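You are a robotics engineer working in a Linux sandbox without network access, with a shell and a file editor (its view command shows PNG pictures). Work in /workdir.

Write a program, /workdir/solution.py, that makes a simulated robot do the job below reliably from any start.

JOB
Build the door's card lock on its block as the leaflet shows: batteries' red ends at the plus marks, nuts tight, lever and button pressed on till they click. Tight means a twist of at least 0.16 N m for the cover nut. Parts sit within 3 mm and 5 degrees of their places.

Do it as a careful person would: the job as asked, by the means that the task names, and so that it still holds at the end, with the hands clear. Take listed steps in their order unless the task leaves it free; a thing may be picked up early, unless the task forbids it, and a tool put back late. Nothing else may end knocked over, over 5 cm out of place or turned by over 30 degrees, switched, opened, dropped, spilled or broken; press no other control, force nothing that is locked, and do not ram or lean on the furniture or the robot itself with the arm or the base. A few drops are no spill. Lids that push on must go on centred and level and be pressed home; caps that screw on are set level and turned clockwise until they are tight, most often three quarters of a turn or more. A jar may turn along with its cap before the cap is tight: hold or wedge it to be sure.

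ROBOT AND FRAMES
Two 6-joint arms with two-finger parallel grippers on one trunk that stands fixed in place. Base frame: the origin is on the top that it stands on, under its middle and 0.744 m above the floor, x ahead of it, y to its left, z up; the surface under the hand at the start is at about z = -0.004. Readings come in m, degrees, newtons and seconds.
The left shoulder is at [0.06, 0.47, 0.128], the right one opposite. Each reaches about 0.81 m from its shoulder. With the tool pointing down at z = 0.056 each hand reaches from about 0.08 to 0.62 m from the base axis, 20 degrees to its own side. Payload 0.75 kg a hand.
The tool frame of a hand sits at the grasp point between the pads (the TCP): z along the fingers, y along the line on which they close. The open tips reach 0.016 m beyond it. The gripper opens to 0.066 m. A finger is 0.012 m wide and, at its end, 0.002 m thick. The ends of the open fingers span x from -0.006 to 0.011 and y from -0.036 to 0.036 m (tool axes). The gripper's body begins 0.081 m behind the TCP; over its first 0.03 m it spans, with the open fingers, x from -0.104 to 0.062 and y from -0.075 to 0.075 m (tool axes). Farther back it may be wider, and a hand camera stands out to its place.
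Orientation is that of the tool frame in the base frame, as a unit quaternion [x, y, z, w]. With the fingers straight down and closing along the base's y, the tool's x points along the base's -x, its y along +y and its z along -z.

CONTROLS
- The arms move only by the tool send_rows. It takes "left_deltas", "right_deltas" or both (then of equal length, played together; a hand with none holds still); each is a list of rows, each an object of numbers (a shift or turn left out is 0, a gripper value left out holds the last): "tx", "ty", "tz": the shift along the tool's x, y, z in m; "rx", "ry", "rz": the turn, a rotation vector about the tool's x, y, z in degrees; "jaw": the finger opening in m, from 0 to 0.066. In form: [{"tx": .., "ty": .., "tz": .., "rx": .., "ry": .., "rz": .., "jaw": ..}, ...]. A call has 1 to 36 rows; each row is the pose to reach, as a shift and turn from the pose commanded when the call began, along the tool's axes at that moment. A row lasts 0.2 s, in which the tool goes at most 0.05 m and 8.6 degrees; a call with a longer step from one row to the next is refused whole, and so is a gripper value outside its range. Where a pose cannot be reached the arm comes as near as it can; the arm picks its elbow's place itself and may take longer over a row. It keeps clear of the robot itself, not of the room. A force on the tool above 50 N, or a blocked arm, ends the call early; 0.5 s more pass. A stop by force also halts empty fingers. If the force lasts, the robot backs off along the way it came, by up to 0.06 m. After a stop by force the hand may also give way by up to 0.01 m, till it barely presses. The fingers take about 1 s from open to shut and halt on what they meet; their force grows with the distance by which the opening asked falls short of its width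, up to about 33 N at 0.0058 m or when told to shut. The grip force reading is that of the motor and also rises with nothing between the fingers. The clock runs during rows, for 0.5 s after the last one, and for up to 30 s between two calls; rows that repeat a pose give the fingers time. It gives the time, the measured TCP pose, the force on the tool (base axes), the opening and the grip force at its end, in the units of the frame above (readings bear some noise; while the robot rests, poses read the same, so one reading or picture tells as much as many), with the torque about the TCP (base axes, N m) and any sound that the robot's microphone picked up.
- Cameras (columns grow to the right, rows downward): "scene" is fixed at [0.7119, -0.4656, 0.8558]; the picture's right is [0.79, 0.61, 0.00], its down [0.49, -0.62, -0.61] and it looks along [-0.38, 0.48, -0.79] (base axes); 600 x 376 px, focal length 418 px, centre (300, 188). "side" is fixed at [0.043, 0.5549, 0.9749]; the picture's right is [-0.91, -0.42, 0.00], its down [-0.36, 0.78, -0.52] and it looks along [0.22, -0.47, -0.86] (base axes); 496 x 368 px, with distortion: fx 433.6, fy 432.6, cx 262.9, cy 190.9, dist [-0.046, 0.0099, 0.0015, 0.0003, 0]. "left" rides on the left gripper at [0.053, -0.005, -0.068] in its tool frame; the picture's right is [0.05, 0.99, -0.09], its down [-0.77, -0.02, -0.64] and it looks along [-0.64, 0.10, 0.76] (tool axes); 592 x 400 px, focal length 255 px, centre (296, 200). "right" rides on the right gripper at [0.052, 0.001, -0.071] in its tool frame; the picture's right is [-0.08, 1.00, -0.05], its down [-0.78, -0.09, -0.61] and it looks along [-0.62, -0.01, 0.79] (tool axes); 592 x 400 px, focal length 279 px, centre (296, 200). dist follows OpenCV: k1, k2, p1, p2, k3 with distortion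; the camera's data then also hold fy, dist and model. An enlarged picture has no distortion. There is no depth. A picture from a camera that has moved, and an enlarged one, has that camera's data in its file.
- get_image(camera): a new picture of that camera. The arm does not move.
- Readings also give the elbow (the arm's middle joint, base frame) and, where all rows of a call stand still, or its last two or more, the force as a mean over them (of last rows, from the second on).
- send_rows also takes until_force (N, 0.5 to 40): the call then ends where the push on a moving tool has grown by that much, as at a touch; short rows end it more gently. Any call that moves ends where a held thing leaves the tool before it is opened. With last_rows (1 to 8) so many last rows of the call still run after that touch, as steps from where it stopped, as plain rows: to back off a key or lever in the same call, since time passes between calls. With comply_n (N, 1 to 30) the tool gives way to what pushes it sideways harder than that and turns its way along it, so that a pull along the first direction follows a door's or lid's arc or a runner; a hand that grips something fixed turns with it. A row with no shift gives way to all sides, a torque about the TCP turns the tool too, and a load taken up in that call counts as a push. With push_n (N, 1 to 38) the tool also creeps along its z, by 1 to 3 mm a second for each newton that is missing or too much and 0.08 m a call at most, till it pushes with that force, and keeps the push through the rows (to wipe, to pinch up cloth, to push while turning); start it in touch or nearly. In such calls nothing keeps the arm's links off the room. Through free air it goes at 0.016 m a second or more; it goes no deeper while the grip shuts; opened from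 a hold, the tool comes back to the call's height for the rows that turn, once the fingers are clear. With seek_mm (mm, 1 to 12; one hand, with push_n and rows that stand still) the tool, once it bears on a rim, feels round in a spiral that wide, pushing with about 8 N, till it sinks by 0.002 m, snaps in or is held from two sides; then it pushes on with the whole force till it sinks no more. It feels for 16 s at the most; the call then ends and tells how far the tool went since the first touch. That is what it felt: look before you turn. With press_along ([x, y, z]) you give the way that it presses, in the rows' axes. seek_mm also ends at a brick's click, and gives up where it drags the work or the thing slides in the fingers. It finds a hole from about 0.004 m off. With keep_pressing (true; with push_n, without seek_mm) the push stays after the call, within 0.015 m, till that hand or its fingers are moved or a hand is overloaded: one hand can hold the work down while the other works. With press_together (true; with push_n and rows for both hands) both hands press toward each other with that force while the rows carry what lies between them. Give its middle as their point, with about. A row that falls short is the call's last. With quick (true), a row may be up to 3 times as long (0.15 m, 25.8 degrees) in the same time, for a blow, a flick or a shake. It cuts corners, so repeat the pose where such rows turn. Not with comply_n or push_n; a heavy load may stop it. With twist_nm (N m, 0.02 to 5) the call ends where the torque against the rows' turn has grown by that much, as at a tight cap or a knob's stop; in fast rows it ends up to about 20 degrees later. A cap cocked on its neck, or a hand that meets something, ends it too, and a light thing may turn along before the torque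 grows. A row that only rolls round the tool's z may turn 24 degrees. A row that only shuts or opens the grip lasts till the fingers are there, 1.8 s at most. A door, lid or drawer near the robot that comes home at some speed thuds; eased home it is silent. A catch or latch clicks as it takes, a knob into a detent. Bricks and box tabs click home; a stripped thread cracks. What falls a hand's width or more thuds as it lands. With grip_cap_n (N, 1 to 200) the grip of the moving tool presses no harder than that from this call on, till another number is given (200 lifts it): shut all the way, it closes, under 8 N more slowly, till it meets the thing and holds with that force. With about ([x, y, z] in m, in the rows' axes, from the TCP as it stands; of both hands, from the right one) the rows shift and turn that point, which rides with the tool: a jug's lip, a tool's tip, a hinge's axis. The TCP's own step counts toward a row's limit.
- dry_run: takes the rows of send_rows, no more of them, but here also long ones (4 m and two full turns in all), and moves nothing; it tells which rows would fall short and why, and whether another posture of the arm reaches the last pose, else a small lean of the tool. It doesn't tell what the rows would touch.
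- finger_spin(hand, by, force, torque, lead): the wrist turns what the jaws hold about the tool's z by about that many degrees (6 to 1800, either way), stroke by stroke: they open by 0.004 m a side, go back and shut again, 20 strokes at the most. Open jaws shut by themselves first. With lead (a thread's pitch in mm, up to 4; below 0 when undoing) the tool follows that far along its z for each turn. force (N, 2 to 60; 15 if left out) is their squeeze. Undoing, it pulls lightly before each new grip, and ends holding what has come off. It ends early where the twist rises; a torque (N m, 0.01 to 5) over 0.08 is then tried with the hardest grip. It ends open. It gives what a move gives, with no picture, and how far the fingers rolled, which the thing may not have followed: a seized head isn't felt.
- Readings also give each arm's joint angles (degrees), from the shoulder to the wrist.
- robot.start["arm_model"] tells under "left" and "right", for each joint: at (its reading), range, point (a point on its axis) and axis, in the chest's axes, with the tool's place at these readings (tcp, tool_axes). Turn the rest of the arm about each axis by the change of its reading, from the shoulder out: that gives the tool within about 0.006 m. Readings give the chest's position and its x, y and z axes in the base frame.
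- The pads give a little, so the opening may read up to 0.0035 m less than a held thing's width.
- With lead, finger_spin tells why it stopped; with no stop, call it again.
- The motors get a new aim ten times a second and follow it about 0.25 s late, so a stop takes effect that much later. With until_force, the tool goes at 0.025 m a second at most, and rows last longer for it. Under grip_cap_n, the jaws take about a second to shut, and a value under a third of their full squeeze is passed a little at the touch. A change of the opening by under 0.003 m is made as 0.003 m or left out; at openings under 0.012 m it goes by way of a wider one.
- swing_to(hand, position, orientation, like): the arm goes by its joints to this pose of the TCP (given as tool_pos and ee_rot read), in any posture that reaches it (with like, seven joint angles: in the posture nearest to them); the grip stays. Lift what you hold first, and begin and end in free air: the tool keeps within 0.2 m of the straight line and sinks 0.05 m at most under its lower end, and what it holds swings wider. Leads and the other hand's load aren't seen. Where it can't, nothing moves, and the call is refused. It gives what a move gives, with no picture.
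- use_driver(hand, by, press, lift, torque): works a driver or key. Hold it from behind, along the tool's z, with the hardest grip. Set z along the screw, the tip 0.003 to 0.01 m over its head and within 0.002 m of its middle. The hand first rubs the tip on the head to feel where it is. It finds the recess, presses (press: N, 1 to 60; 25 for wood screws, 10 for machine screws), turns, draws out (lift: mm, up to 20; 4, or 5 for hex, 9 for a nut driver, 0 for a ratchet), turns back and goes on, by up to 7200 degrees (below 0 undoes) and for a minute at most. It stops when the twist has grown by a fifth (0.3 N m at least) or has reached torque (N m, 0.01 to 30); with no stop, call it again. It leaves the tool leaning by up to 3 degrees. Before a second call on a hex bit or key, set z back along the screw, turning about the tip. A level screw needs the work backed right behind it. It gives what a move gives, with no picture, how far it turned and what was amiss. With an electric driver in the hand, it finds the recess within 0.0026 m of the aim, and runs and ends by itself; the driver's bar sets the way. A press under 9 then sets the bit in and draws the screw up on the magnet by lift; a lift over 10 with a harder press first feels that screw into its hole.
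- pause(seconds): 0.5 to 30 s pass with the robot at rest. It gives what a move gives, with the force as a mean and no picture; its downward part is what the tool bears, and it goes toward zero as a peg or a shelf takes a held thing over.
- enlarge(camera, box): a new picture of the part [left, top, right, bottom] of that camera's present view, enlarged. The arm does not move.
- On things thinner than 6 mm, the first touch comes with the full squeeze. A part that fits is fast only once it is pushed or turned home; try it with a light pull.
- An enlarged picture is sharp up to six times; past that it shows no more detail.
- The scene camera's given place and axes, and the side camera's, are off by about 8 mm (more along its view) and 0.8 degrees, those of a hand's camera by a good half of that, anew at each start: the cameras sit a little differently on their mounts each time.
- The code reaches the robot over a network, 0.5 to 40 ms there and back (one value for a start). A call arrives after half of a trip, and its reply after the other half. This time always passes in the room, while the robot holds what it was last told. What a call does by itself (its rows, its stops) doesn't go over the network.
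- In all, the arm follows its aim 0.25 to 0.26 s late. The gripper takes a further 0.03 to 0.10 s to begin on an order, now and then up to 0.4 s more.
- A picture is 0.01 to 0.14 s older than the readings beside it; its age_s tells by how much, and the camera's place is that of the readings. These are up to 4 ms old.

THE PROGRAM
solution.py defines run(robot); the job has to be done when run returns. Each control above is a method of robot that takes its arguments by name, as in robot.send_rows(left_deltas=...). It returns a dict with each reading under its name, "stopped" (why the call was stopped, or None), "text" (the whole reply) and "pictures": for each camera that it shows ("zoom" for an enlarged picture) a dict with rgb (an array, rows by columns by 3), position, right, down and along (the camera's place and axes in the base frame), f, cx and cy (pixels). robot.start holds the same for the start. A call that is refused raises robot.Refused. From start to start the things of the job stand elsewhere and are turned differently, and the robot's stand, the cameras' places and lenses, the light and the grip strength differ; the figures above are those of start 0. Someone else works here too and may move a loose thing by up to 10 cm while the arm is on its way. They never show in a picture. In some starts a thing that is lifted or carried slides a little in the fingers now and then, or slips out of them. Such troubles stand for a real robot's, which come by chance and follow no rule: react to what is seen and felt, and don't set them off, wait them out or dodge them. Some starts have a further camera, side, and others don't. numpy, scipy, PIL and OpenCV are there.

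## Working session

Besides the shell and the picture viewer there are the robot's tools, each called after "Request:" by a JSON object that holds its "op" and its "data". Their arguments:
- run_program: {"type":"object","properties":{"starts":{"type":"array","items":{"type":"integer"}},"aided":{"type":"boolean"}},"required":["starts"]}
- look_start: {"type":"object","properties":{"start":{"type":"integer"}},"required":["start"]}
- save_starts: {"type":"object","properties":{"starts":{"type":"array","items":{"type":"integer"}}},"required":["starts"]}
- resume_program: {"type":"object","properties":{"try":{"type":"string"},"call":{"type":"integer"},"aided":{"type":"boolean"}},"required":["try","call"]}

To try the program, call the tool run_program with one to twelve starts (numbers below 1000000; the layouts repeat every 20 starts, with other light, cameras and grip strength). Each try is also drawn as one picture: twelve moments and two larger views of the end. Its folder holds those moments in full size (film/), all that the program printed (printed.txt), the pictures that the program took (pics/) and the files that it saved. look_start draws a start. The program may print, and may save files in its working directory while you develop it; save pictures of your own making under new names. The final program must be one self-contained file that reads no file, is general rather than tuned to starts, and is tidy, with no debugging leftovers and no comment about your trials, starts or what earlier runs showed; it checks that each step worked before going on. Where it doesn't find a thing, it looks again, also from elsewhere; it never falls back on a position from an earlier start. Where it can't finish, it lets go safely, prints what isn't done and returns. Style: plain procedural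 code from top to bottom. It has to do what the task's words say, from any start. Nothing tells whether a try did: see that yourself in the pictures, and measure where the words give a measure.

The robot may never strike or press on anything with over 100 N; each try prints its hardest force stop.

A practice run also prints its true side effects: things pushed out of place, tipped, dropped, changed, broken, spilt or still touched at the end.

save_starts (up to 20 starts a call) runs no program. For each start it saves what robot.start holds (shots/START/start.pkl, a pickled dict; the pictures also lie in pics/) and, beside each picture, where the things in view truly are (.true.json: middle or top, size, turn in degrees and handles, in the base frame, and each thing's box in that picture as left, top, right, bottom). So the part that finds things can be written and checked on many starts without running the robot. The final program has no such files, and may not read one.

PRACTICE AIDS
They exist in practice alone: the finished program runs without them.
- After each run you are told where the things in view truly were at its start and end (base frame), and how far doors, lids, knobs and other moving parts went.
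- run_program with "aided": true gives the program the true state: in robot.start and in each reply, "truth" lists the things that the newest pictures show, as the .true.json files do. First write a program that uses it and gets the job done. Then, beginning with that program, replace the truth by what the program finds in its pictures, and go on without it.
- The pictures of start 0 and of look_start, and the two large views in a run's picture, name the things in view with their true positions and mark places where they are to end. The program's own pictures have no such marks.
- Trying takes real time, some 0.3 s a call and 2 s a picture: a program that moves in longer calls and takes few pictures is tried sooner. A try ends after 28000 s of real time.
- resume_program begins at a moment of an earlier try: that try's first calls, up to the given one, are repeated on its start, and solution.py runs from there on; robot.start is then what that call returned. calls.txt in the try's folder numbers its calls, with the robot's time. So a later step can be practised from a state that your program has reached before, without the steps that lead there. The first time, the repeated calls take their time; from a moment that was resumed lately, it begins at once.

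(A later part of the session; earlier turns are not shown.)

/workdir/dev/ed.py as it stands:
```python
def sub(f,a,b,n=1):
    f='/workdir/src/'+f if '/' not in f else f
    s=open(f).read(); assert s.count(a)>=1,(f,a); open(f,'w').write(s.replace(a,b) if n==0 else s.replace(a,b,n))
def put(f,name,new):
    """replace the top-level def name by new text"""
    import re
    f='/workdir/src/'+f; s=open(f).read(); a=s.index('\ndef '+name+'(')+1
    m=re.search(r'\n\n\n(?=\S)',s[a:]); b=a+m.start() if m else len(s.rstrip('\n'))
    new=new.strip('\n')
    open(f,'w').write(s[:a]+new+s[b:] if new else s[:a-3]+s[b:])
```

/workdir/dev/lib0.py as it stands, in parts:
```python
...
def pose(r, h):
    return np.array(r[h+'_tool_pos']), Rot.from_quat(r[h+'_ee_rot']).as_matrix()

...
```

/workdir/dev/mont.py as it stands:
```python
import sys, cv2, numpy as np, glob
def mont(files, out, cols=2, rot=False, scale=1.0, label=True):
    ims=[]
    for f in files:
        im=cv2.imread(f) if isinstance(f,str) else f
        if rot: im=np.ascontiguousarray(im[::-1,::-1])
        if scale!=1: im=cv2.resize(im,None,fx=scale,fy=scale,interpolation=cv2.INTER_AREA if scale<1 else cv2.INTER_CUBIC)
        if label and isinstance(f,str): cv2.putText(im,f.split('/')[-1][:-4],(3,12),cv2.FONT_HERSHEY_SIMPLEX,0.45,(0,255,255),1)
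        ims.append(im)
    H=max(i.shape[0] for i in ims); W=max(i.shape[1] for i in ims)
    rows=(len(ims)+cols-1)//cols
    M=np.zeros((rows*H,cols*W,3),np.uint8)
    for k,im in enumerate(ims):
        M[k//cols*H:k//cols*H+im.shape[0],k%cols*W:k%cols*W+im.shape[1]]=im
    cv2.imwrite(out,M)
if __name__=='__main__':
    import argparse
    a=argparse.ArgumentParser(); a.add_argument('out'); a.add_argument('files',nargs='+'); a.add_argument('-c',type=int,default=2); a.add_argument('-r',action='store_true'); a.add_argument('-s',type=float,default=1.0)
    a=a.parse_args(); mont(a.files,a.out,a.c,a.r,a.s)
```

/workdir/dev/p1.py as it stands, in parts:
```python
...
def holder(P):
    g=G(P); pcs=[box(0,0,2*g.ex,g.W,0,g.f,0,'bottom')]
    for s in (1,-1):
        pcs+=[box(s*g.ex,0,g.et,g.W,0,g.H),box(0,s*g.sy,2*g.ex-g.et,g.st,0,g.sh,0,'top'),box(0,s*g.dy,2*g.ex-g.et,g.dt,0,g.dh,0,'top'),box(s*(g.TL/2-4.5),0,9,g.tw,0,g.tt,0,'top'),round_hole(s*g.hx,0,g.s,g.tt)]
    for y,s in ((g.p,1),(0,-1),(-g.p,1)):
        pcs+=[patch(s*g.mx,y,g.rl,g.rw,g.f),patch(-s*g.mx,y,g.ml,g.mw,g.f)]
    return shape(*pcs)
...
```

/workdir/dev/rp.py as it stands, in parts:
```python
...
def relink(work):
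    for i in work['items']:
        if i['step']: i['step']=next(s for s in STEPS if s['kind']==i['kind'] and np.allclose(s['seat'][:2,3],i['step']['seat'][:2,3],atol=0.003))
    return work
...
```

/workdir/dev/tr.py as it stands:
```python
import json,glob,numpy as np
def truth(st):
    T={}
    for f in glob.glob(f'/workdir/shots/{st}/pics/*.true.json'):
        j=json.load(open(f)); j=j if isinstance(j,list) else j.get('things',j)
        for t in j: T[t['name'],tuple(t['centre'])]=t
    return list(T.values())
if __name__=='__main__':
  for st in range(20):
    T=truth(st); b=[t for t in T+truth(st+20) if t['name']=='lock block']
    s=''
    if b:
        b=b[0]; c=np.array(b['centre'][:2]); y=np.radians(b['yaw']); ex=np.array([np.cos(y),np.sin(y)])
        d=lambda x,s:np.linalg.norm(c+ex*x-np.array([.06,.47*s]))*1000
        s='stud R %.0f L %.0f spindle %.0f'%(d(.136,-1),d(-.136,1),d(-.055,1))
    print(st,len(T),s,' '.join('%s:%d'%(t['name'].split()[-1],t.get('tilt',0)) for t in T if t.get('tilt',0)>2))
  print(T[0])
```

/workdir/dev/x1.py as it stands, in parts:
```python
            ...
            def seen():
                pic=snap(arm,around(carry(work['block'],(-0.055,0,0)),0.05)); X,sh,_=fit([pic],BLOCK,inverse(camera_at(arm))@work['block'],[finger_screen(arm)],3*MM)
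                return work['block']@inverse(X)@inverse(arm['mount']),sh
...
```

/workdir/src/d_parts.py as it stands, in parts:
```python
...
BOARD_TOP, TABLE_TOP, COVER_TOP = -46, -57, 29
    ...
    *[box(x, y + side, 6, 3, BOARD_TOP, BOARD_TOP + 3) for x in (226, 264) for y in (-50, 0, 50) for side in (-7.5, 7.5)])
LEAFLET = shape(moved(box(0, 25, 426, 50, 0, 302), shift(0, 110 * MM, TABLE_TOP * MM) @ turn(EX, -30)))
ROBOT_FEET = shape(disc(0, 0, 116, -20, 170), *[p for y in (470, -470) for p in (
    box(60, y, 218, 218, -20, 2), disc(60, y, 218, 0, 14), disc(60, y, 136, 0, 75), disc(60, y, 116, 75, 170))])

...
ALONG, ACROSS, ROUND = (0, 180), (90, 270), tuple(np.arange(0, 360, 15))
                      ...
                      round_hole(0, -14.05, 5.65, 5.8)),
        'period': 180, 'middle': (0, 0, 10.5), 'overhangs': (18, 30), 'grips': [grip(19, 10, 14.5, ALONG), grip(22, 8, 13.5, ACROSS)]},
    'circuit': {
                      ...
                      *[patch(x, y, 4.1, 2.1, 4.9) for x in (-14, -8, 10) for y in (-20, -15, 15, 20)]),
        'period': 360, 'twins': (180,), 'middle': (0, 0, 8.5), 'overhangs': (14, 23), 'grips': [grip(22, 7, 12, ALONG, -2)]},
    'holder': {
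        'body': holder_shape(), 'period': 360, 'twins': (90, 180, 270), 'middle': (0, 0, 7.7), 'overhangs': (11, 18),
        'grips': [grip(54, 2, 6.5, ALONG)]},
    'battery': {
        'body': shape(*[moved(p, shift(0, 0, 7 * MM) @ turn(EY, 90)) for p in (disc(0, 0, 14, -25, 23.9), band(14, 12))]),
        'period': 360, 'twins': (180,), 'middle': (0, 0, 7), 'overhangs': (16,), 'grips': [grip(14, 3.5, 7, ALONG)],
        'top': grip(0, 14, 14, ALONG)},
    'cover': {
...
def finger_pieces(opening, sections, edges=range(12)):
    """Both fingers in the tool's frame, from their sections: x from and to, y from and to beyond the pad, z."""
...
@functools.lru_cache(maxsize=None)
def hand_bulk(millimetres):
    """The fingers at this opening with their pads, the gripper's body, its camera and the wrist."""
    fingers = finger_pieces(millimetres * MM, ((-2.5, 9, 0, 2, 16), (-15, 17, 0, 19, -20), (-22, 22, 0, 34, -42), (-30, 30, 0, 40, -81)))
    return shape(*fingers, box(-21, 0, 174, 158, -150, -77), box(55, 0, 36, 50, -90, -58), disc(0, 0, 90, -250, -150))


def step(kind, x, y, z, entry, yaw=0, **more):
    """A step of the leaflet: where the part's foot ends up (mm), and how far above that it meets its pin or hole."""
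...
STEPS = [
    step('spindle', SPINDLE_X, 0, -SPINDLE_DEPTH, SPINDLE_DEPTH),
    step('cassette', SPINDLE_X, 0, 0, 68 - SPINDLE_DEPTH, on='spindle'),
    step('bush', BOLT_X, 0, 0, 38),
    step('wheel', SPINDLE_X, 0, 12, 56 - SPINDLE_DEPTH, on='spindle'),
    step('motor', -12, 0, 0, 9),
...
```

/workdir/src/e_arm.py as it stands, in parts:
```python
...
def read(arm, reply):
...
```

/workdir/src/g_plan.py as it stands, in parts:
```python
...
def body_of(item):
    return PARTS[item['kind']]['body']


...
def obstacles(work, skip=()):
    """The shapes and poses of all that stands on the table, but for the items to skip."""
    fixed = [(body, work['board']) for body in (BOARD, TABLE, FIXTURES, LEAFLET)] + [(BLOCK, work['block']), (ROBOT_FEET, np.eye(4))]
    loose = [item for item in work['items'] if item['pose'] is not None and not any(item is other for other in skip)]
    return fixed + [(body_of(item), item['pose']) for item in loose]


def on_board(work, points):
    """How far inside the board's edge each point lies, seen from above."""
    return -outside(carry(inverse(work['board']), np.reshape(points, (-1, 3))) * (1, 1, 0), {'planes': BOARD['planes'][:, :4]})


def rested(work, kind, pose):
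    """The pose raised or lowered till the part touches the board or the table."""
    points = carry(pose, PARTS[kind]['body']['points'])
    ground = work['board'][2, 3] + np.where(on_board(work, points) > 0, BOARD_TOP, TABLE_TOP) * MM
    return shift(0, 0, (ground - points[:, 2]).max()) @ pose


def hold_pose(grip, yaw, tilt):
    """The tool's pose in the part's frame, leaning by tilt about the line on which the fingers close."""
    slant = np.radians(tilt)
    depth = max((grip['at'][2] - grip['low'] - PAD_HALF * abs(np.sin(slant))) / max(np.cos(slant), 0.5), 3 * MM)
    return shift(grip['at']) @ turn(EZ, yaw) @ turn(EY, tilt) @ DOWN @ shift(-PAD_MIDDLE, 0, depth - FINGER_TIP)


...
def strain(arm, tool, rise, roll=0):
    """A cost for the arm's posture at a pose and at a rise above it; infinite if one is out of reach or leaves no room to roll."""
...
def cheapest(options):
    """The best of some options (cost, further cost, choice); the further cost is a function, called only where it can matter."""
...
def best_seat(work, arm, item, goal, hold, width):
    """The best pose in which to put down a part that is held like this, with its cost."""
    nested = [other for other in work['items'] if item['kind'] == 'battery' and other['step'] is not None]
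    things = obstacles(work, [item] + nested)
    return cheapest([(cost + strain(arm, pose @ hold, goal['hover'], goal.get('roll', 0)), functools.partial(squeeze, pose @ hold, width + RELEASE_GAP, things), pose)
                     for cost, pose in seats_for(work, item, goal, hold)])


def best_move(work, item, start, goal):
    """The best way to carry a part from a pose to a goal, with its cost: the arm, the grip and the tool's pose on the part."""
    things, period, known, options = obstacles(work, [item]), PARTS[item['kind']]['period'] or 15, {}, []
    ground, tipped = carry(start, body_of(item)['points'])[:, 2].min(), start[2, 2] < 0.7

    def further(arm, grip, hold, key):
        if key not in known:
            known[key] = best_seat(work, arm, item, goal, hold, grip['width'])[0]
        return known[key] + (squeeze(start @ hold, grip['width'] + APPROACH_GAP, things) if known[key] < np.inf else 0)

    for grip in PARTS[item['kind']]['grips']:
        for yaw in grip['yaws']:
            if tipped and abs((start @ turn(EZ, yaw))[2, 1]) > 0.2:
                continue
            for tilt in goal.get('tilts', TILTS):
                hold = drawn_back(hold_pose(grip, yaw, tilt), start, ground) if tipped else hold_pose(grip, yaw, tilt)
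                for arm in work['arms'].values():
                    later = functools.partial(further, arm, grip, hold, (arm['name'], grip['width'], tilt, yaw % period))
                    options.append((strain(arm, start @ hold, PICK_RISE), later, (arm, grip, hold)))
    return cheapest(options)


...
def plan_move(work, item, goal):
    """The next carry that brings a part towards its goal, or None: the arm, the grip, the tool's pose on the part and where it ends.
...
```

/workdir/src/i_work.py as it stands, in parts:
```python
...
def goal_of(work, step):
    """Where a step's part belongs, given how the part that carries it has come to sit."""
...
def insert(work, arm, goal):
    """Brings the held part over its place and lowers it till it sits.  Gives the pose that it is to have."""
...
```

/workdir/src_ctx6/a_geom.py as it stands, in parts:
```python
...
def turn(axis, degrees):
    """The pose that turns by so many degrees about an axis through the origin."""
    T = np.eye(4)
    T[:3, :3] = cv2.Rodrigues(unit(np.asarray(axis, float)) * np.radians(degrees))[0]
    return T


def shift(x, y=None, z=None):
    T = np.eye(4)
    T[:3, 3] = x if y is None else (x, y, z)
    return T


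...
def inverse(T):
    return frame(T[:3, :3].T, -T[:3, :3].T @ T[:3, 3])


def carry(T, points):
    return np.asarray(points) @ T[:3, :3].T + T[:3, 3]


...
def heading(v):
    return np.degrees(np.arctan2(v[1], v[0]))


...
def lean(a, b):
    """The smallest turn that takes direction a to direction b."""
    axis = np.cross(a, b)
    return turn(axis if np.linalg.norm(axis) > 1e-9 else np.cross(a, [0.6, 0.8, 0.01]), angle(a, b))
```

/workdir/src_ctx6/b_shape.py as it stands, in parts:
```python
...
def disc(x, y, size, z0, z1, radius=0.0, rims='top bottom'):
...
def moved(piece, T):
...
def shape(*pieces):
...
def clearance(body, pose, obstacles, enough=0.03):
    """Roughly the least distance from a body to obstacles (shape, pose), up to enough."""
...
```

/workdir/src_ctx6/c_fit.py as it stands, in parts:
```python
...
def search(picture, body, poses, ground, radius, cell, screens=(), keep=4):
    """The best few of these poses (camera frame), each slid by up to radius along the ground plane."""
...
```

Request:
{"op": "resume_program", "data": {"try": "033_start73", "call": 531, "aided": true}}

```text
start 73: the program ran to its end; ended at 959 s after 15 calls; force stops 0; side effects: none; picture: runs/036_start73/film.png
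truly, at the start (base frame, m): square spindle middle [0.501, 0.265, 0.043], turned -169.0 degrees; spring cassette middle [0.273, 0.42, 0.015], turned 1.0 degrees; clutch wheel middle [0.453, 0.289, 0.015], turned 86.0 degrees; bolt bush middle [0.483, 0.404, 0.016], turned -114.0 degrees; lock motor middle [0.547, 0.274, 0.02], turned 100.0 degrees; reader circuit middle [0.348, 0.428, 0.018], turned 21.0 degrees; battery holder middle [0.432, -0.335, 0.017], turned -163.0 degrees; lock battery middle [0.334, -0.215, 0.016], turned -173.0 degrees; lock battery middle [0.193, -0.134, 0.016], turned 170.0 degrees; lock battery middle [0.241, -0.183, 0.016], turned 85.0 degrees; lock cover middle [0.23, 0.044, 0.03], turned -100.0 degrees; cover nut middle [0.254, -0.241, 0.018], turned -90.0 degrees; cover nut middle [0.285, -0.275, 0.018], turned -106.0 degrees; bolt button middle [0.337, -0.32, 0.021], turned 169.0 degrees; lock lever middle [0.262, 0.331, 0.022], turned 96.0 degrees; lock block middle [0.424, 0.032, 0.052], turned -97.0 degrees
truly, at the end (base frame, m): square spindle middle [0.43, 0.087, 0.069], turned -8.0 degrees; spring cassette middle [0.43, 0.087, 0.061], turned -7.0 degrees; clutch wheel middle [0.431, 0.088, 0.073], turned -8.0 degrees; bolt bush middle [0.436, 0.134, 0.062], turned 145.0 degrees; lock motor middle [0.426, 0.045, 0.066], turned 83.0 degrees; reader circuit middle [0.421, 0.009, 0.064], turned -97.0 degrees; battery holder middle [0.415, -0.054, 0.063], turned -96.0 degrees; lock battery middle [0.415, -0.054, 0.065], turned 83.0 degrees; lock battery middle [0.397, -0.052, 0.067], turned -97.0 degrees; lock battery middle [0.432, -0.057, 0.065], turned -97.0 degrees; lock cover middle [0.425, 0.032, 0.074], turned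 -96.0 degrees; cover nut middle [0.235, -0.003, 0.018], turned -89.0 degrees; cover nut middle [0.409, -0.103, 0.093], turned -23.0 degrees; bolt button middle [0.337, -0.32, 0.021], turned 169.0 degrees; lock lever middle [0.262, 0.331, 0.022], turned 96.0 degrees; door lock work board middle [0.365, 0.039, 0.015], turned -97.0 degrees
held [0.233, -0.002, 0.018] 0 -83.0
[0.2375, -0.0032, 0.0285] 0.025 [0.8, 0.2, -0.4]
open [0.236, 0.0, 0.018] 0 -85.0
[0.2367, -0.0056, 0.0284] 0.025 [-1.3, -2.9, -4.0]
up [0.235, -0.002, 0.018] 0 -88.0
[0.2366, -0.0056, 0.0302] 0.025 [-0.1, -2.0, -4.7]
up [0.235, -0.002, 0.019] 1 -89.0
[0.2366, -0.006, 0.0316] 0.025 [0.1, 1.0, -5.9]
up [0.235, -0.002, 0.021] 2 -89.0
[0.2369, -0.0056, 0.0343] 0.025 [0.6, 1.5, -5.7]
up [0.235, -0.002, 0.023] 3 -89.0
[0.2368, -0.0058, 0.0391] 0.025 [1.1, 1.5, -5.1]
up [0.235, -0.003, 0.018] 3 -89.0
[0.237, -0.0052, 0.0431] 0.025 [0.6, 2.1, -5.3]
up [0.235, -0.003, 0.018] 0 -89.0
```

```bash
cd /workdir; ls runs/036_start73/pics; rm -f v/a.png; python3 dev/mont.py v/a.png runs/036_start73/pics/*zoom*.png -c 4 -s 0.7 -r
```

```text
582_zoom.json
582_zoom.png
584_zoom.json
584_zoom.png
586_zoom.json
586_zoom.png
588_zoom.json
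588_zoom.png
590_zoom.json
590_zoom.png
592_zoom.json
592_zoom.png
594_zoom.json
594_zoom.png
596_zoom.json
596_zoom.png
```

View /workdir/v/a.png

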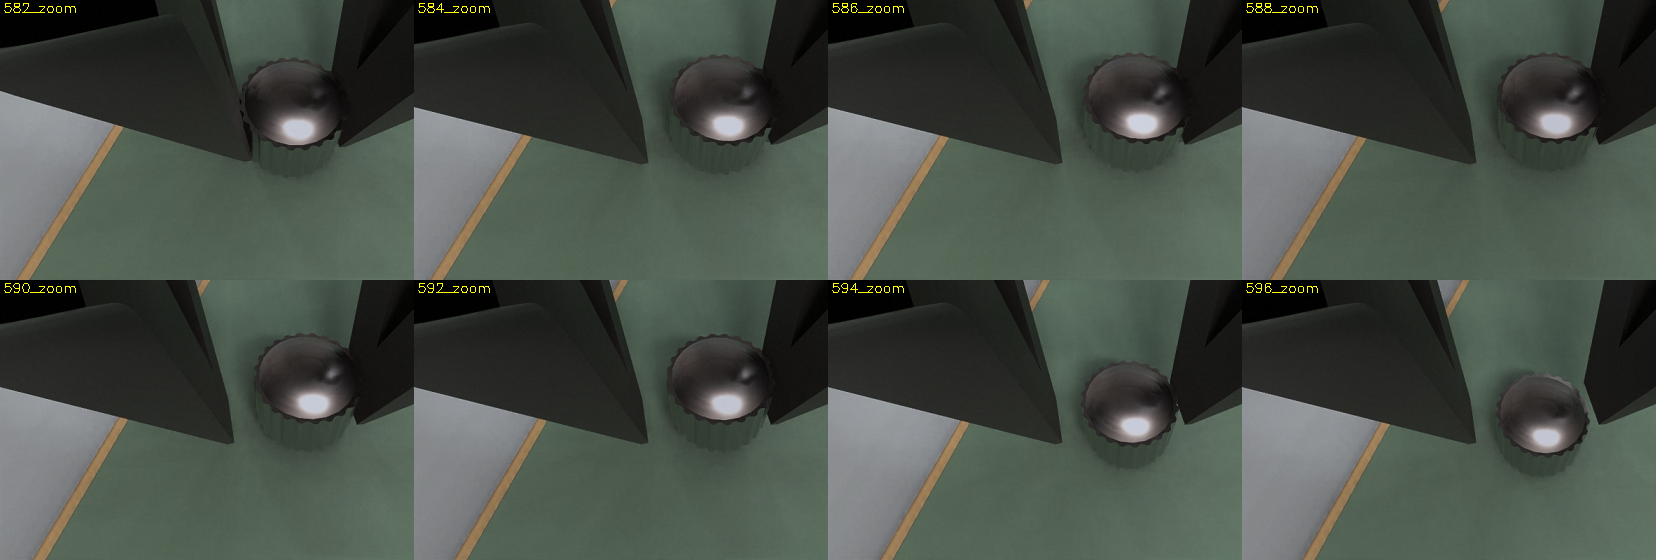

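```bash
cd /workdir
cat > dev/b2.py <<'E'
import re,sys,collections
K=collections.defaultdict(list)
for d in sys.argv[1:]:
    cur=None; seen=collections.defaultdict(list)
    for l in open(d+'/log.txt'):
        m=re.search(r'STEP (\d+) (\w+)',l)
        if m: cur=m.group(2)
        m=re.search(r'open (\d+\.\d)',l)
        if m and (not seen[cur] or abs(float(seen[cur][-1])-float(m.group(1)))>0.15): seen[cur].append(m.group(1))
    for k,v in seen.items(): K[k].append(d.split('start')[1]+':'+'/'.join(v))
for k,v in K.items(): print(k,' '.join(v))
E
python3 dev/b2.py runs/032_* runs/033_*; for d in runs/032_* runs/033_*; do echo -n "$d "; grep -h "nut share\|STEP 1[12]" $d/log.txt | sed -E 's/.*STEP.*/|/; s/.*nut share ([0-9.]+) \[ *[-0-9.]+ +[-0-9.]+ +([-0-9.]+) *\]/\2/' | tr '\n' ' '; echo; done | grep "|"
```

```text
spindle 60:6.9 61:6.7 62:6.8 63:7.1/6.9 64:6.8 65:6.9 66:6.8 67:6.7 68:6.8 69:6.9/6.7 70:6.8 71:7.0 72:6.9 73:6.8 74:6.7 75:6.8 76:6.9 77:7.0/6.7
cassette 60:0.0/43.0 61:42.2/43.0 62:43.0 64:42.9 65:42.6 66:42.2 67:42.4 68:42.9 69:42.6 70:42.1 71:42.4 72:42.6 73:42.4 74:42.3 75:42.8 76:42.9 77:42.3
bush 60:21.2 61:22.1 62:22.9 64:22.0 65:22.2 66:22.4 67:22.7 68:22.9 69:22.1/21.9/22.8 70:22.7 71:21.3 72:22.1 73:21.8 74:22.3 75:22.8 76:22.4 77:22.7
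wheel 60:29.2 61:29.3 62:29.3/29.5 64:29.3 66:29.3 67:29.6 68:29.4 69:29.4 70:29.3 71:29.4 72:29.4 73:29.2 74:29.3 75:29.5 76:29.7 77:29.4
motor 60:17.7 61:17.8 62:17.8 64:17.9 66:17.8 67:17.8 68:17.7/20.8 69:17.8 70:17.8 71:17.7 72:17.8 73:20.8 74:17.7 75:17.9 76:17.8 77:17.9
circuit 60:20.7 61:20.9 62:20.9 64:20.9 66:20.9 67:21.0 68:20.8 69:20.8 70:20.8 71:20.8 72:20.8 73:20.8 74:20.9 75:20.7 76:20.8 77:21.0
holder 60:53.6 61:53.5 62:53.5 64:53.6 66:53.5 67:53.6 68:53.3 69:53.6 70:53.5 71:53.6 72:53.6 73:53.6 74:53.4 75:53.6 76:53.5 77:53.5
battery 60:12.6 61:12.5 62:12.6 64:12.5 66:12.5 68:12.5 69:12.4 70:12.6 71:12.5 72:12.6 73:12.6 74:12.5 75:12.5 77:12.6
cover 60:35.7 61:35.5 62:35.5 64:35.3 68:35.4 70:35.6 71:35.1 72:35.4 73:35.4 74:35.4 75:35.3
nut 60:17.9/18.4/18.9/18.4/18.9/18.6/18.4/18.6/18.9/18.4/18.9/18.4/17.7/18.2/18.6/18.9/18.6 61:18.2/18.0/18.2/18.0/18.7/18.5/18.7/18.2/18.7/18.0/18.7/18.2 62:18.7/17.8/18.4/18.7/18.4/18.2/18.5/18.7/18.9/18.4/18.2 68:18.2/17.9/18.7/17.9/18.7/18.2/18.7/19.0/18.5/18.2 70:19.0/18.4/18.2/18.5/19.0/18.8/17.8/18.2/17.6/18.2/18.6/19.0/18.7/18.1 71:18.7 72:18.9/18.3/18.1/18.5/18.9/18.5/17.9/18.9/18.2/17.9/18.5/18.9/17.9/18.1 73:17.8/18.4/18.6/18.8/18.6/18.4/18.8/18.0/17.6 74:18.6/18.3/18.0/18.6/18.8/18.6/18.3/18.0/18.8/18.6/18.3/18.6/18.8/18.3 75:18.8/18.4/18.1/18.4/18.8/18.2/18.4/18.8/18.4/18.1
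lever 68:21.3 70:21.5 72:21.5 74:21.5 75:20.9
button 68:24.4 70:24.4/24.2 72:24.4 74:24.1 75:24.3
runs/032_start60 | 33.46 33.32 32.98 32.77 32.43 31.49 31.27 31.2 31.09 30.37 30.04 29.56 [589 1035s] SEATED nut share 0.38/0.71 score 0.63 off [ 0.24  0.74  0.89 -1.26  0.56 -0.01] at [135.28   0.29  29.89   0.37  -1.47 -84.56] False | 32.05 31.74 31.14 30.5 | | | 
runs/032_start61 | 33.66 33.73 33.74 33.2 33.05 32.89 31.87 32.32 32.07 31.95 31.88 31.65 31.66 | | 35.11 | 
runs/032_start62 | 32.1 31.37 31.21 30.09 29.25 28.48 27.69 27.74 [674 1116s] SEATED nut share 0.65/0.70 score 0.60 off [ 0.45 -0.19 -0.25  0.17 -0.03 -0.  ] at [136.23   0.44  28.75   0.19   0.07 109.19] False | | | | 
runs/033_start68 | 33.06 32.47 31.56 30.91 30.32 29.6 28.76 [533 944s] SEATED nut share 0.28/0.57 score 0.54 off [ 0.53  0.22 -0.29  0.08 -0.05  0.  ] False | | 33.41 32.6 31.88 31.17 30.56 29.83 29.05 [668 1197s] SEATED nut share 0.73/0.74 score 0.69 off [ 0.42  0.5   0.03 -0.36  0.18 -0.  ] False 
runs/033_start70 | 33.33 32.95 32.17 31.53 30.66 29.83 [485 901s] SEATED nut share 0.46/0.74 score 0.68 off [-0.07  0.15 -0.05 -0.29  0.38  0.  ] False | 33.12 32.39 31.61 30.92 29.78 29.28 [624 1159s] SEATED nut share 0.48/0.68 score 0.58 off [ 0.16 -0.12 -0.26  0.99  0.2   0.  ] False 
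runs/033_start71 | 34.67 | | | 
runs/033_start72 | 33.8 33.1 32.4 31.64 30.87 30.46 29.79 [661 1161s] SEATED nut share 0.39/0.76 score 0.70 off [ 0.16  0.2   0.49 -0.6  -0.74 -0.  ] False | 33.29 32.73 32.02 31.22 30.53 29.6 28.99 [803 1426s] SEATED nut share 0.72/0.73 score 0.66 off [-0.21 -0.1  -0.09 -0.22 -0.2   0.  ] False 
runs/033_start73 | 32.79 32.09 31.34 30.72 30.2 29.2 28.66 [514 924s] SEATED nut share 0.61/0.62 score 0.56 off [-0.22 -0.15 -0.1   0.18  0.02 -0.  ] False | | | | 
runs/033_start74 | 32.77 32.31 31.59 30.84 29.96 29.21 28.65 [502 919s] SEATED nut share 0.38/0.80 score 0.76 off [ 0.49  0.21 -0.36 -0.41  0.08  0.  ] False | 33.11 32.65 31.94 31.04 30.28 29.83 [624 1156s] SEATED nut share 0.38/0.61 score 0.55 off [ 0.38  0.39  0.27  0.52  0.22 -0.  ] False 
runs/033_start75 | 33.78 33.35 32.62 31.58 30.81 30.23 29.45 [597 1040s] SEATED nut share 0.72/0.72 score 0.64 off [-1.07  0.15  0.33 -0.18 -0.31 -0.  ] False | 33.38 32.71 32.01 31.51 30.4 29.99 29.09 [729 1288s] SEATED nut share 0.73/0.76 score 0.67 off [-1.1  -0.   -0.21 -0.43 -0.37  0.  ] False 
```

```bash
cd /workdir && rm -rf src_ctx8 && cp -r src src_ctx8 && cat dev/base.py | head -30 && cat > /tmp/e1.py <<'E'
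exec(open('/workdir/dev/ed.py').read())
put('d_parts.py','hand_bulk','''
def hand_bulk(millimetres):
    """The fingers at this opening with their pads, their rail, the gripper's body, its camera and the wrist."""
    sections = ((-2.5, 9, 0, 2, 16), (-15, 17, 0, 19, -20), (-24, 25, 0, 28, -42), (-30, 30, 0, 30, -56), (-24, 24, 0, 30, -78))
    return shape(*finger_pieces(millimetres * MM, sections), box(0, 0, 26, 160, -105, -71), box(-8, 0, 66, 52, -91, -81),
                 box(-42, 0, 148, 52, -146, -91), box(48, 0, 40, 30, -100, -64), disc(0, 0, 70, -250, -146))
''')
sub('d_parts.py',"LEAFLET = shape(moved(box(0, 25, 426, 50, 0, 302), shift(0, 110 * MM, TABLE_TOP * MM) @ turn(EX, -30)))\nROBOT_FEET = shape(disc(0, 0, 116, -20, 170), *[p for y in (470, -470) for p in (\n",
"LEAFLET = shape(*[moved(piece, shift(0, 110 * MM, TABLE_TOP * MM) @ turn(EX, -30)) for piece in (box(0, 6, 426, 12, 0, 302), box(0, 60, 330, 120, 0, 302))])\nROBOT_FEET = shape(disc(0, 0, 116, -20, 10), disc(0, 0, 106, 0, 52), box(0, 0, 76, 76, 0, 110), disc(-15, 0, 70, 110, 200), *[p for y in (470, -470) for p in (\n")
sub('d_parts.py',"grip(19, 10, 14.5, ALONG)","grip(19, 11, 14.5, ALONG)")
E
python3 /tmp/e1.py
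cat > dev/pl.py <<'E'
exec(open('/workdir/dev/rp.py').read())
import time,sys,copy
def start_state(d):
    f=sorted(glob.glob(d+'/state_*_0.pkl'),key=lambda f:int(f.split('_')[-2]))[-1]
    return relink(pickle.load(open(f,'rb')))
def simulate(work,first=0,last=15,quiet=False):
    out=[]
    for n,step in enumerate(STEPS[:last]):
        items=[i for i in work['items'] if i['kind']==step['kind'] and i['step'] is None and i['pose'] is not None]
        if not items: out.append(step['kind']+':absent'); continue
        item=items[0]; goal=goal_of(work,step)
        if n>=first:
            s=step['kind'][:4]+':'
            for k in range(5):
                p=plan_move(work,item,goal)
                if p is None: s+='NONE%s'%(item['pose'][:2,3]*1000).round(); break
                arm,grip,hold,stop=p; c=best_move(work,item,item['pose'],stop)[0]
                s+='%s%.0f'%(arm['name'][0].upper(),c)+('e' if grip['width']>0.045 and item['kind']=='battery' else '')
                if stop is goal: break
                seat=best_seat(work,arm,item,stop,hold,grip['width'])[1]
                item['pose']=rested(work,item['kind'],seat@lean(EZ,stop['pose'][:3,2]@seat[:3,:3]))
            out.append(s)
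        item['pose'],item['step']=work['block']@step['seat'],step
    return out
if __name__=='__main__':
    for d in sys.argv[1:]:
        t=time.time(); print(d[-2:],' '.join(simulate(start_state(d))),'%.0fs'%(time.time()-t),flush=True)
E
python3 dev/pl.py runs/032_* runs/033_*
```

```text
import sys, pickle, json, glob, time
sys.path.insert(0,'/workdir/dev')
for _f in sorted(glob.glob('/workdir/src/[a-y]_*.py')): exec(compile(open(_f).read(),_f,'exec'))
from mont import mont
np.set_printoptions(precision=2,suppress=True,linewidth=200)
def campose(p): 
    R=np.stack([p['right'],p['down'],p['along']],1); u,_,v=np.linalg.svd(R); return frame(u@v,p['position'])
def overlay(pic, items, screens=(), scale=1.0, rot=True):
    im=cv2.cvtColor(pic['rgb'],cv2.COLOR_RGB2BGR); im=cv2.resize(im,None,fx=scale,fy=scale,interpolation=cv2.INTER_CUBIC)
    cols=[(255,0,255),(0,255,255),(255,255,0),(0,128,255),(0,255,0)]
    for k,(body,pose) in enumerate(items):
        P,A,_=seen_edges(body,pose,screens); P=carry(pose,P); at=(project(pic,P)+0.5)*scale-0.5
        for u,z in zip(at,P[:,2]):
            if z>0 and np.abs(u).max()<5000: cv2.circle(im,(int(round(u[0]*16)),int(round(u[1]*16))),12,cols[k%5],-1,cv2.LINE_AA,4)
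    return np.ascontiguousarray(im[::-1,::-1]) if rot else im
def rectify(pic,pose,x0,x1,y0,y1,z,res):
    xs=np.arange(x0,x1,res); ys=np.arange(y1,y0,-res); X,Y=np.meshgrid(xs,ys)
    P=carry(pose,np.stack([X,Y,0*X+z],-1)*MM); 
    u=project(pic,P).astype(np.float32)
    return cv2.remap(cv2.cvtColor(pic['rgb'],cv2.COLOR_RGB2BGR),u[...,0],u[...,1],cv2.INTER_CUBIC)
def grid(im,x0,x1,y0,y1,res,step):
    im=im.copy()
    for x in np.arange(np.ceil(x0/step)*step,x1,step):
        u=int(round((x-x0)/res)); im[:,u:u+1]=(im[:,u:u+1]*0.6+np.array([255,0,0])*0.4).astype(np.uint8); cv2.putText(im,f'{x:g}',(u+1,10),0,0.33,(0,0,255),1)
    for y in np.arange(np.ceil(y0/step)*step,y1,step):
        v=int(round((y1-y)/res)); im[v:v+1]=(im[v:v+1]*0.6+np.array([255,0,0])*0.4).astype(np.uint8); cv2.putText(im,f'{y:g}',(0,v-1),0,0.33,(0,0,255),1)
    return im
def calibrate(make, P, free, views, rounds=(1.0,0.6,0.35,0.25,0.2), verbose=True):
    """views: list of [pictures, pose, screens]"""
    P=dict(P)
60 spin:L0 cass:L0 bush:L0 whee:L0 moto:L0 circ:L1 hold:R0 batt:R0 batt:R2 batt:R0 cove:L0 nut:R0 nut:R6L0 leve:L0 butt:R0L0 12s
61 spin:L0 cass:L1 bush:L2 whee:L0 moto:L0 circ:L1 hold:R0 batt:R0 batt:R1 batt:R0 cove:L0 nut:R0 nut:R0L0 leve:L0 butt:R0L0 14s
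62 spin:L1 cass:L1 bush:L0 whee:L1 moto:L2 circ:L4 hold:R0 batt:R0 batt:R8 batt:R0 cove:R0 nut:R0 nut:R3R7L0 leve:L3 butt:R2 46s
63 spin:NONE[203.   0.] cass:L0 bush:L0 whee:L0 moto:L0 circ:L1 hold:R0 batt:R0 batt:R2 batt:R0 cove:L1 nut:R0 nut:R0L0 leve:L1 butt:R0L0 25s
64 spin:L1 cass:L0 bush:R7 whee:L0 moto:L1 circ:L2 hold:R0 batt:R0 batt:R0 batt:R0 cove:R0R2 nut:L0R0 nut:R0L0 leve:L2 butt:R7 16s
65 spin:L0 cass:L0 bush:L5 whee:L0 moto:L0 circ:L1 hold:R1 batt:R1 batt:R1 batt:R1 cove:L0 nut:R1 nut:L0 leve:L0 butt:R0L0 9s
66 spin:L0 cass:L0 bush:L0 whee:L0 moto:L0 circ:L1 hold:R0 batt:R0 batt:R0 batt:R0 cove:L1 nut:R0 nut:R0L0 leve:L0 butt:R8 6s
67 spin:L0 cass:L0 bush:L0 whee:L0 moto:L0 circ:L2 hold:R0 batt:R0 batt:R0 batt:R0 cove:L1 nut:R0 nut:R0L0 leve:L0 butt:R6 6s
68 spin:L0 cass:L0 bush:L0 whee:L0 moto:L0 circ:L1 hold:R0 batt:R0 batt:R0 batt:R0 cove:L0 nut:R0 nut:R0L0 leve:L0 butt:R0L0 5s
69 spin:L0 cass:L0 bush:R0L0 whee:L0 moto:L0 circ:L1 hold:R1 batt:R2 batt:NONE[511. -83.] batt:R5 cove:L3 nut:L1R7R1 nut:R0L0 leve:L0 butt:R0L0 43s
70 spin:L0 cass:L0 bush:L0 whee:L0 moto:L1 circ:L3 hold:R0 batt:R0 batt:R1 batt:R1 cove:L2 nut:R0 nut:R0L0 leve:L0 butt:R0L0 15s
71 spin:L0 cass:L0 bush:L0 whee:L0 moto:L0 circ:L1 hold:R0 batt:R0 batt:R2 batt:R0 cove:L1 nut:R0 nut:R0L0 leve:L0 butt:R0L0 7s
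72 spindle:absent cass:L0 bush:R1 whee:L0 moto:L1 circ:L1 hold:R0 batt:R0 batt:R2 batt:R3 cove:R0 nut:L0R0 nut:R0L0 leve:L2 butt:R1 19s
73 spin:L0 cass:L0 bush:L0 whee:L0 moto:L0 circ:L1 hold:R0 batt:R0 batt:R0 batt:R2 cove:L1 nut:R0 nut:R0L0 leve:L0 butt:R0L0 13s
74 spin:L1 cass:L1 bush:L0 whee:L1 moto:L2 circ:L4 hold:R3 batt:R0 batt:R0 batt:R1 cove:R0 nut:R1R7R0 nut:R0L0 leve:L3 butt:R2 37s
75 spin:L0 cass:L0 bush:L0 whee:L1 moto:L1 circ:L2 hold:R0 batt:R1 batt:R0 batt:R0 cove:R1 nut:R0 nut:R0L0 leve:L1 butt:R3 13s
76 spin:L0 cass:L0 bush:R4 whee:L0 moto:L1 circ:R3 hold:R0 batt:R5 batt:R0 batt:R0 cove:R1 nut:L0R0 nut:R0L0 leve:L0 butt:R4 14s
77 spin:L0 cass:L0 bush:L0 whee:L0 moto:R0 circ:L2 hold:R0 batt:R0 batt:R0 batt:NONE[ 462. -138.] cove:R1 nut:R0 nut:R0L0 leve:L1 butt:R4 20s
```

```bash
cd /workdir && cat > /tmp/t1.py <<'E'
__name__='x'
exec(open('/workdir/dev/pl.py').read())
def rolled(by): return shift(0,0,7*MM)@turn(EX,by)@shift(0,0,-7*MM)
for d in sorted(glob.glob('runs/03[23]_*')):
    work=start_state(d)
    for it in work['items']:
        if it['kind']=='battery':
            r=inverse(work['block'])@it['pose']; things=obstacles(work,[it])
            def best(g,pose):
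                return cheapest([(strain(arm,pose@hold_pose(g,y,t),PICK_RISE),functools.partial(squeeze,pose@hold_pose(g,y,t),g['width']+APPROACH_GAP,things),0) for y in g['yaws'] for t in TILTS for arm in work['arms'].values()])[0]
            c=[best(PARTS['battery']['grips'][0],it['pose']@rolled(b)) for b in(0,-30,-20,-10,10,20,30)]
            if c[0]>2: print(d[-2:],(r[:3,3]*1000).round(),'yaw %.0f'%heading(r[:3,0]),np.round(c,1),'end %.1f'%best(grip(50,3.5,7,ACROSS),it['pose']))
E
python3 /tmp/t1.py; python3 - <<'E'
import sys; sys.path.insert(0,'/workdir/dev')
from tr import *
for st in list(range(20)):
    T=truth(st); b=[t for t in T+truth(st+20) if t['name']=='lock block']
    if not b: print(st,'no block'); continue
    b=b[0]; y=np.radians(b['yaw']); R=np.array([[np.cos(y),np.sin(y)],[-np.sin(y),np.cos(y)]]); s=''
    for t in T+truth(st+20):
        p=R@(np.array(t['centre'][:2])-b['centre'][:2])*1000
        dx,dy=abs(p[0])-170,abs(p[1])-55
        if t['name'] not in('lock block','door lock work board') and 'leaflet' not in t['name'] and max(dx,dy)<30: s+=' %s(%.0f,%.0f,%.0f)'%(t['name'].split()[-1],*p,(t['yaw']-b['yaw']+90)%180-90)
    print(st,s)
E
```

```text
62 [ 175. -156.  -46.] yaw 106 [4.6 inf inf inf 1.3 inf inf] end 0.3
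69 [156.  84. -46.] yaw -176 [inf inf inf inf inf inf inf] end 3.3
69 [274. 172. -57.] yaw 4 [3.1 inf inf inf 0.5 inf inf] end 5.3
76 [252. 145. -57.] yaw 54 [2.4 inf inf inf inf inf inf] end 1.6
77 [110.  75. -46.] yaw 175 [inf inf inf inf inf inf inf] end 1.9
0 
1 
2 
3 
4 
5 
6 
7 
8 
9  battery(156,81,4) battery(156,81,4)
10 
11 
12 
13 
14 
15 
16 
17  battery(110,77,-5) battery(110,77,-5)
18  battery(130,84,-19) battery(130,84,-19)
19 
```

```bash
cd /workdir && cat > /tmp/e2.py <<'E'
exec(open('/workdir/dev/ed.py').read())
put('d_parts.py','grip','''
def grip(width, low, height, yaws, x=0, y=0, fits=True):
    """A way to hold a part: the fingers close at these yaws, bear on it at this height and reach down to low.

    fits says that the part can go into the lock in this grip; any other serves only to move it to a free spot."""
    return {'width': width * MM, 'low': low * MM, 'at': np.array([x, y, height]) * MM, 'yaws': yaws, 'fits': fits}
''')
sub('d_parts.py',"'grips': [grip(14, 3.5, 7, ALONG)],\n        'top'","\n        'grips': [grip(14, 3.5, 7, ALONG), grip(50, 3, 7, ACROSS, fits=False)], 'top'")
sub('d_parts.py',"'overhangs': (16,), \n","'overhangs': (16,),\n")
sub('d_parts.py',"'overhangs': (14, 23), 'grips': [grip(22, 7, 12, ALONG, -2)]","'overhangs': (14, 23),\n        'grips': [grip(22, 7, 12, ALONG, -2), grip(18, 11.5, 14.5, ACROSS, -2, fits=False)]")
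sub('d_parts.py',"[grip(54, 2, 6.5, ALONG)]","[grip(54, 2, 6.5, ALONG), grip(57, 6, 11, ACROSS, fits=False)]")
sub('g_plan.py',"""        for yaw in grip['yaws']:
            if tipped and abs""","""        for yaw in grip['yaws'] if grip['fits'] or 'seat' not in goal else ():
            if tipped and abs""")
E
python3 /tmp/e2.py; python3 dev/pl.py runs/033_start69 runs/033_start77; cat > /tmp/t2.py <<'E'
__name__='x'
exec(open('/workdir/dev/pl.py').read())
work=start_state('runs/032_start63'); it=work['items'][0]; print(it['pose'])
print([(i['kind'],(i['pose'][:2,3]*1000).round()) for i in work['items'] if np.linalg.norm(i['pose'][:2,3]-it['pose'][:2,3])<0.2])
print(clearance(body_of(it),it['pose'],obstacles(work,[it])[2:]), on_board(work,carry(it['pose'],[(0,0,0),(0,0,.068)])))
E
python3 /tmp/t2.py
```

```text
69 spin:L0 cass:L0 bush:R0L0 whee:L0 moto:L0 circ:L1 hold:R1 batt:R2 batt:R4eR1 batt:R5 cove:L3 nut:L1R7R1 nut:R0L0 leve:L0 butt:R0L0 40s
77 spin:L0 cass:L0 bush:L0 whee:L0 moto:R0 circ:L2 hold:R0 batt:R0 batt:R0 batt:R2eR0 cove:R1 nut:R0 nut:R0L0 leve:L1 butt:R4 24s
[[ 0.99 -0.07 -0.12  0.2 ]
 [-0.12  0.01 -0.99  0.  ]
 [ 0.07  1.   -0.    0.01]
 [ 0.    0.    0.    1.  ]]
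[('spindle', array([203.,   0.])), ('battery', array([ 245., -135.])), ('battery', array([ 168., -177.])), ('cover', array([270.,  50.]))]
0.02482962291375728 [0.02 0.02]
```

```bash
cd /workdir && grep -H "FOUND\|TROUBLE" runs/03[23]_*/log.txt | sed -E 's/runs\/03._start//; s/\/log.txt//; s/ +/ /g' | grep -v "spindle .*cassette" | cut -c1-120 | grep -v "battery.*no hand\|no hand.*battery"
```

```text
60:[100 205s] TROUBLE the cassette is not in the fingers as it should be ['do_step', 'pick', 'measure_held', 'check_grip
60:[106 214s] FOUND 1 views cpu 1 cassette 0.46 [391 462 4] t14
60:[659 1182s] TROUBLE the nut is not on its stud ['do_step', 'tighten', 'reach_back']
60:[676 1210s] TROUBLE the lock can't be made out ['do_step', 'insert', 'come_over']
60:[715 1282s] FOUND 11 views cpu 24 nut 0.22 [ 479 -153 15] t127
60:[715 1282s] TROUBLE the nut lies where no hand can take it ['do_step', 'pick', 'plan_move']
60:[715 1282s] TROUBLE the nut lies where no hand can take it ['do_step', 'pick', 'plan_move']
61:[94 180s] TROUBLE the spindle won't go into its place ['do_step', 'insert', 'enter']
61:[138 253s] TROUBLE the cassette can't be put in as it is held ['do_step', 'insert', 'seat_for_held']
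61:[334 598s] TROUBLE the battery is not where it was ['do_step', 'pick']
61:[339 610s] FOUND 1 views cpu 0 battery 0.43 [ 455 -261 13] t0
61:[579 1006s] TROUBLE the nut won't get tight ['do_step', 'tighten']
61:[593 1029s] TROUBLE the hand met something on its way ['do_step', 'insert', 'come_over', 'travel']
61:[648 1099s] FOUND 17 views cpu 6 nut NONE
61:[679 1160s] TROUBLE the nut is not on its stud ['do_step', 'tighten', 'reach_back']
61:[734 1233s] FOUND 17 views cpu 7 nut NONE
61:[737 1243s] TROUBLE the nut is not where it was ['do_step', 'pick']
62:[109 205s] TROUBLE the spindle does not sit as it should ['do_step', 'check_seated']
62:[225 396s] TROUBLE the wheel won't go into its place ['do_step', 'insert', 'enter']
62:[674 1116s] TROUBLE the nut lies where no hand can take it ['do_step', 'pick', 'plan_move']
62:[676 1122s] TROUBLE the nut lies where no hand can take it ['do_step', 'pick', 'plan_move']
62:[676 1122s] TROUBLE the nut lies where no hand can take it ['do_step', 'pick', 'plan_move']
62:[676 1122s] TROUBLE the nut lies where no hand can take it ['do_step', 'pick', 'plan_move']
63:[95 190s] TROUBLE the spindle won't go into its place ['do_step', 'insert', 'enter']
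63:[110 221s] TROUBLE the spindle is not in the fingers as it should be ['do_step', 'pick', 'check_grip']
63:[116 235s] FOUND 1 views cpu 5 spindle 0.42 [199 -33 12] t90
63:[116 235s] TROUBLE the spindle lies where no hand can take it ['do_step', 'pick', 'plan_move']
63:[116 235s] TROUBLE the spindle lies where no hand can take it ['do_step', 'pick', 'plan_move']
64:[443 784s] TROUBLE the cover won't go into its place ['do_step', 'insert', 'enter']
64:[491 860s] TROUBLE the cover won't go into its place ['do_step', 'insert', 'enter']
64:[538 936s] TROUBLE the cover won't go into its place ['do_step', 'insert', 'enter']
64:[586 1016s] TROUBLE the cover won't go into its place ['do_step', 'insert', 'enter']
65:[115 212s] TROUBLE the bush is not where it was ['do_step', 'pick']
65:[121 226s] FOUND 1 views cpu 0 bush 0.81 [ 295 -186 12] t0
65:[148 275s] TROUBLE the bush is not where it was put ['do_step', 'check_seated']
65:[202 339s] FOUND 17 views cpu 3 bush NONE
65:[202 339s] TROUBLE no bush was found ['do_step', 'next_part']
65:[255 400s] FOUND 17 views cpu 3 bush NONE
65:[255 400s] TROUBLE no bush was found ['do_step', 'next_part']
66:[101 203s] TROUBLE the cassette can't be put in as it is held ['do_step', 'bring', 'insert', 'seat_for_held']
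66:[108 215s] FOUND 1 views cpu 0 cassette 0.52 [500 380 12] t29
66:[310 562s] TROUBLE the battery does not sit as it should ['do_step', 'check_seated']
66:[362 626s] FOUND 17 views cpu 6 battery NONE
66:[379 659s] TROUBLE the lock can't be made out ['do_step', 'bring', 'insert', 'come_over']
66:[441 743s] FOUND 17 views cpu 6 battery NONE
66:[504 838s] FOUND 17 views cpu 5 battery NONE
67:[188 350s] TROUBLE the motor can't be put in as it is held ['do_step', 'bring', 'insert', 'seat_for_held']
68:[170 317s] TROUBLE the motor can't be put in as it is held ['do_step', 'bring', 'insert', 'seat_for_held']
68:[542 961s] TROUBLE the nut can't be made out in the fingers ['do_step', 'bring', 'lift_off', 'measure_held']
71:[169 318s] TROUBLE the motor can't be put in as it is held ['do_step', 'bring', 'insert', 'seat_for_held']
71:[417 760s] TROUBLE the nut is not on its stud ['do_step', 'tighten', 'reach_back']
71:[421 766s] TROUBLE the nut is not where it was ['do_step', 'bring', 'take_hold']
71:[473 832s] FOUND 17 views cpu 7 nut 0.16 [ 481 -329 16] t88
71:[476 842s] TROUBLE the nut is not where it was ['do_step', 'bring', 'take_hold']
71:[530 909s] FOUND 17 views cpu 6 nut 0.18 [ 182 -309 16] t89
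71:[539 950s] TROUBLE the nut has moved ['do_step', 'bring', 'take_hold']
72:[143 241s] FOUND 16 views cpu 7 spindle NONE
72:[143 241s] TROUBLE no spindle was found ['do_step', 'next_part']
72:[195 305s] FOUND 16 views cpu 8 spindle 0.25 [375 205 38] t1
73:[537 968s] TROUBLE the nut is not where it was ['do_step', 'bring', 'take_hold']
73:[542 975s] FOUND 1 views cpu 0 nut 0.34 [284 25 18] t87
73:[574 1070s] TROUBLE the nut has moved ['do_step', 'bring', 'take_hold']
73:[608 1142s] TROUBLE the nut can't be made out in the fingers ['do_step', 'bring', 'lift_off', 'measure_held']
73:[628 1171s] TROUBLE the nut can't be made out in the fingers ['do_step', 'bring', 'lift_off', 'measure_held']
75:[144 252s] TROUBLE the spindle won't go into its place ['do_step', 'bring', 'insert', 'enter']
77:[119 237s] TROUBLE the cassette does not sit as it should ['do_step', 'check_seated']
```

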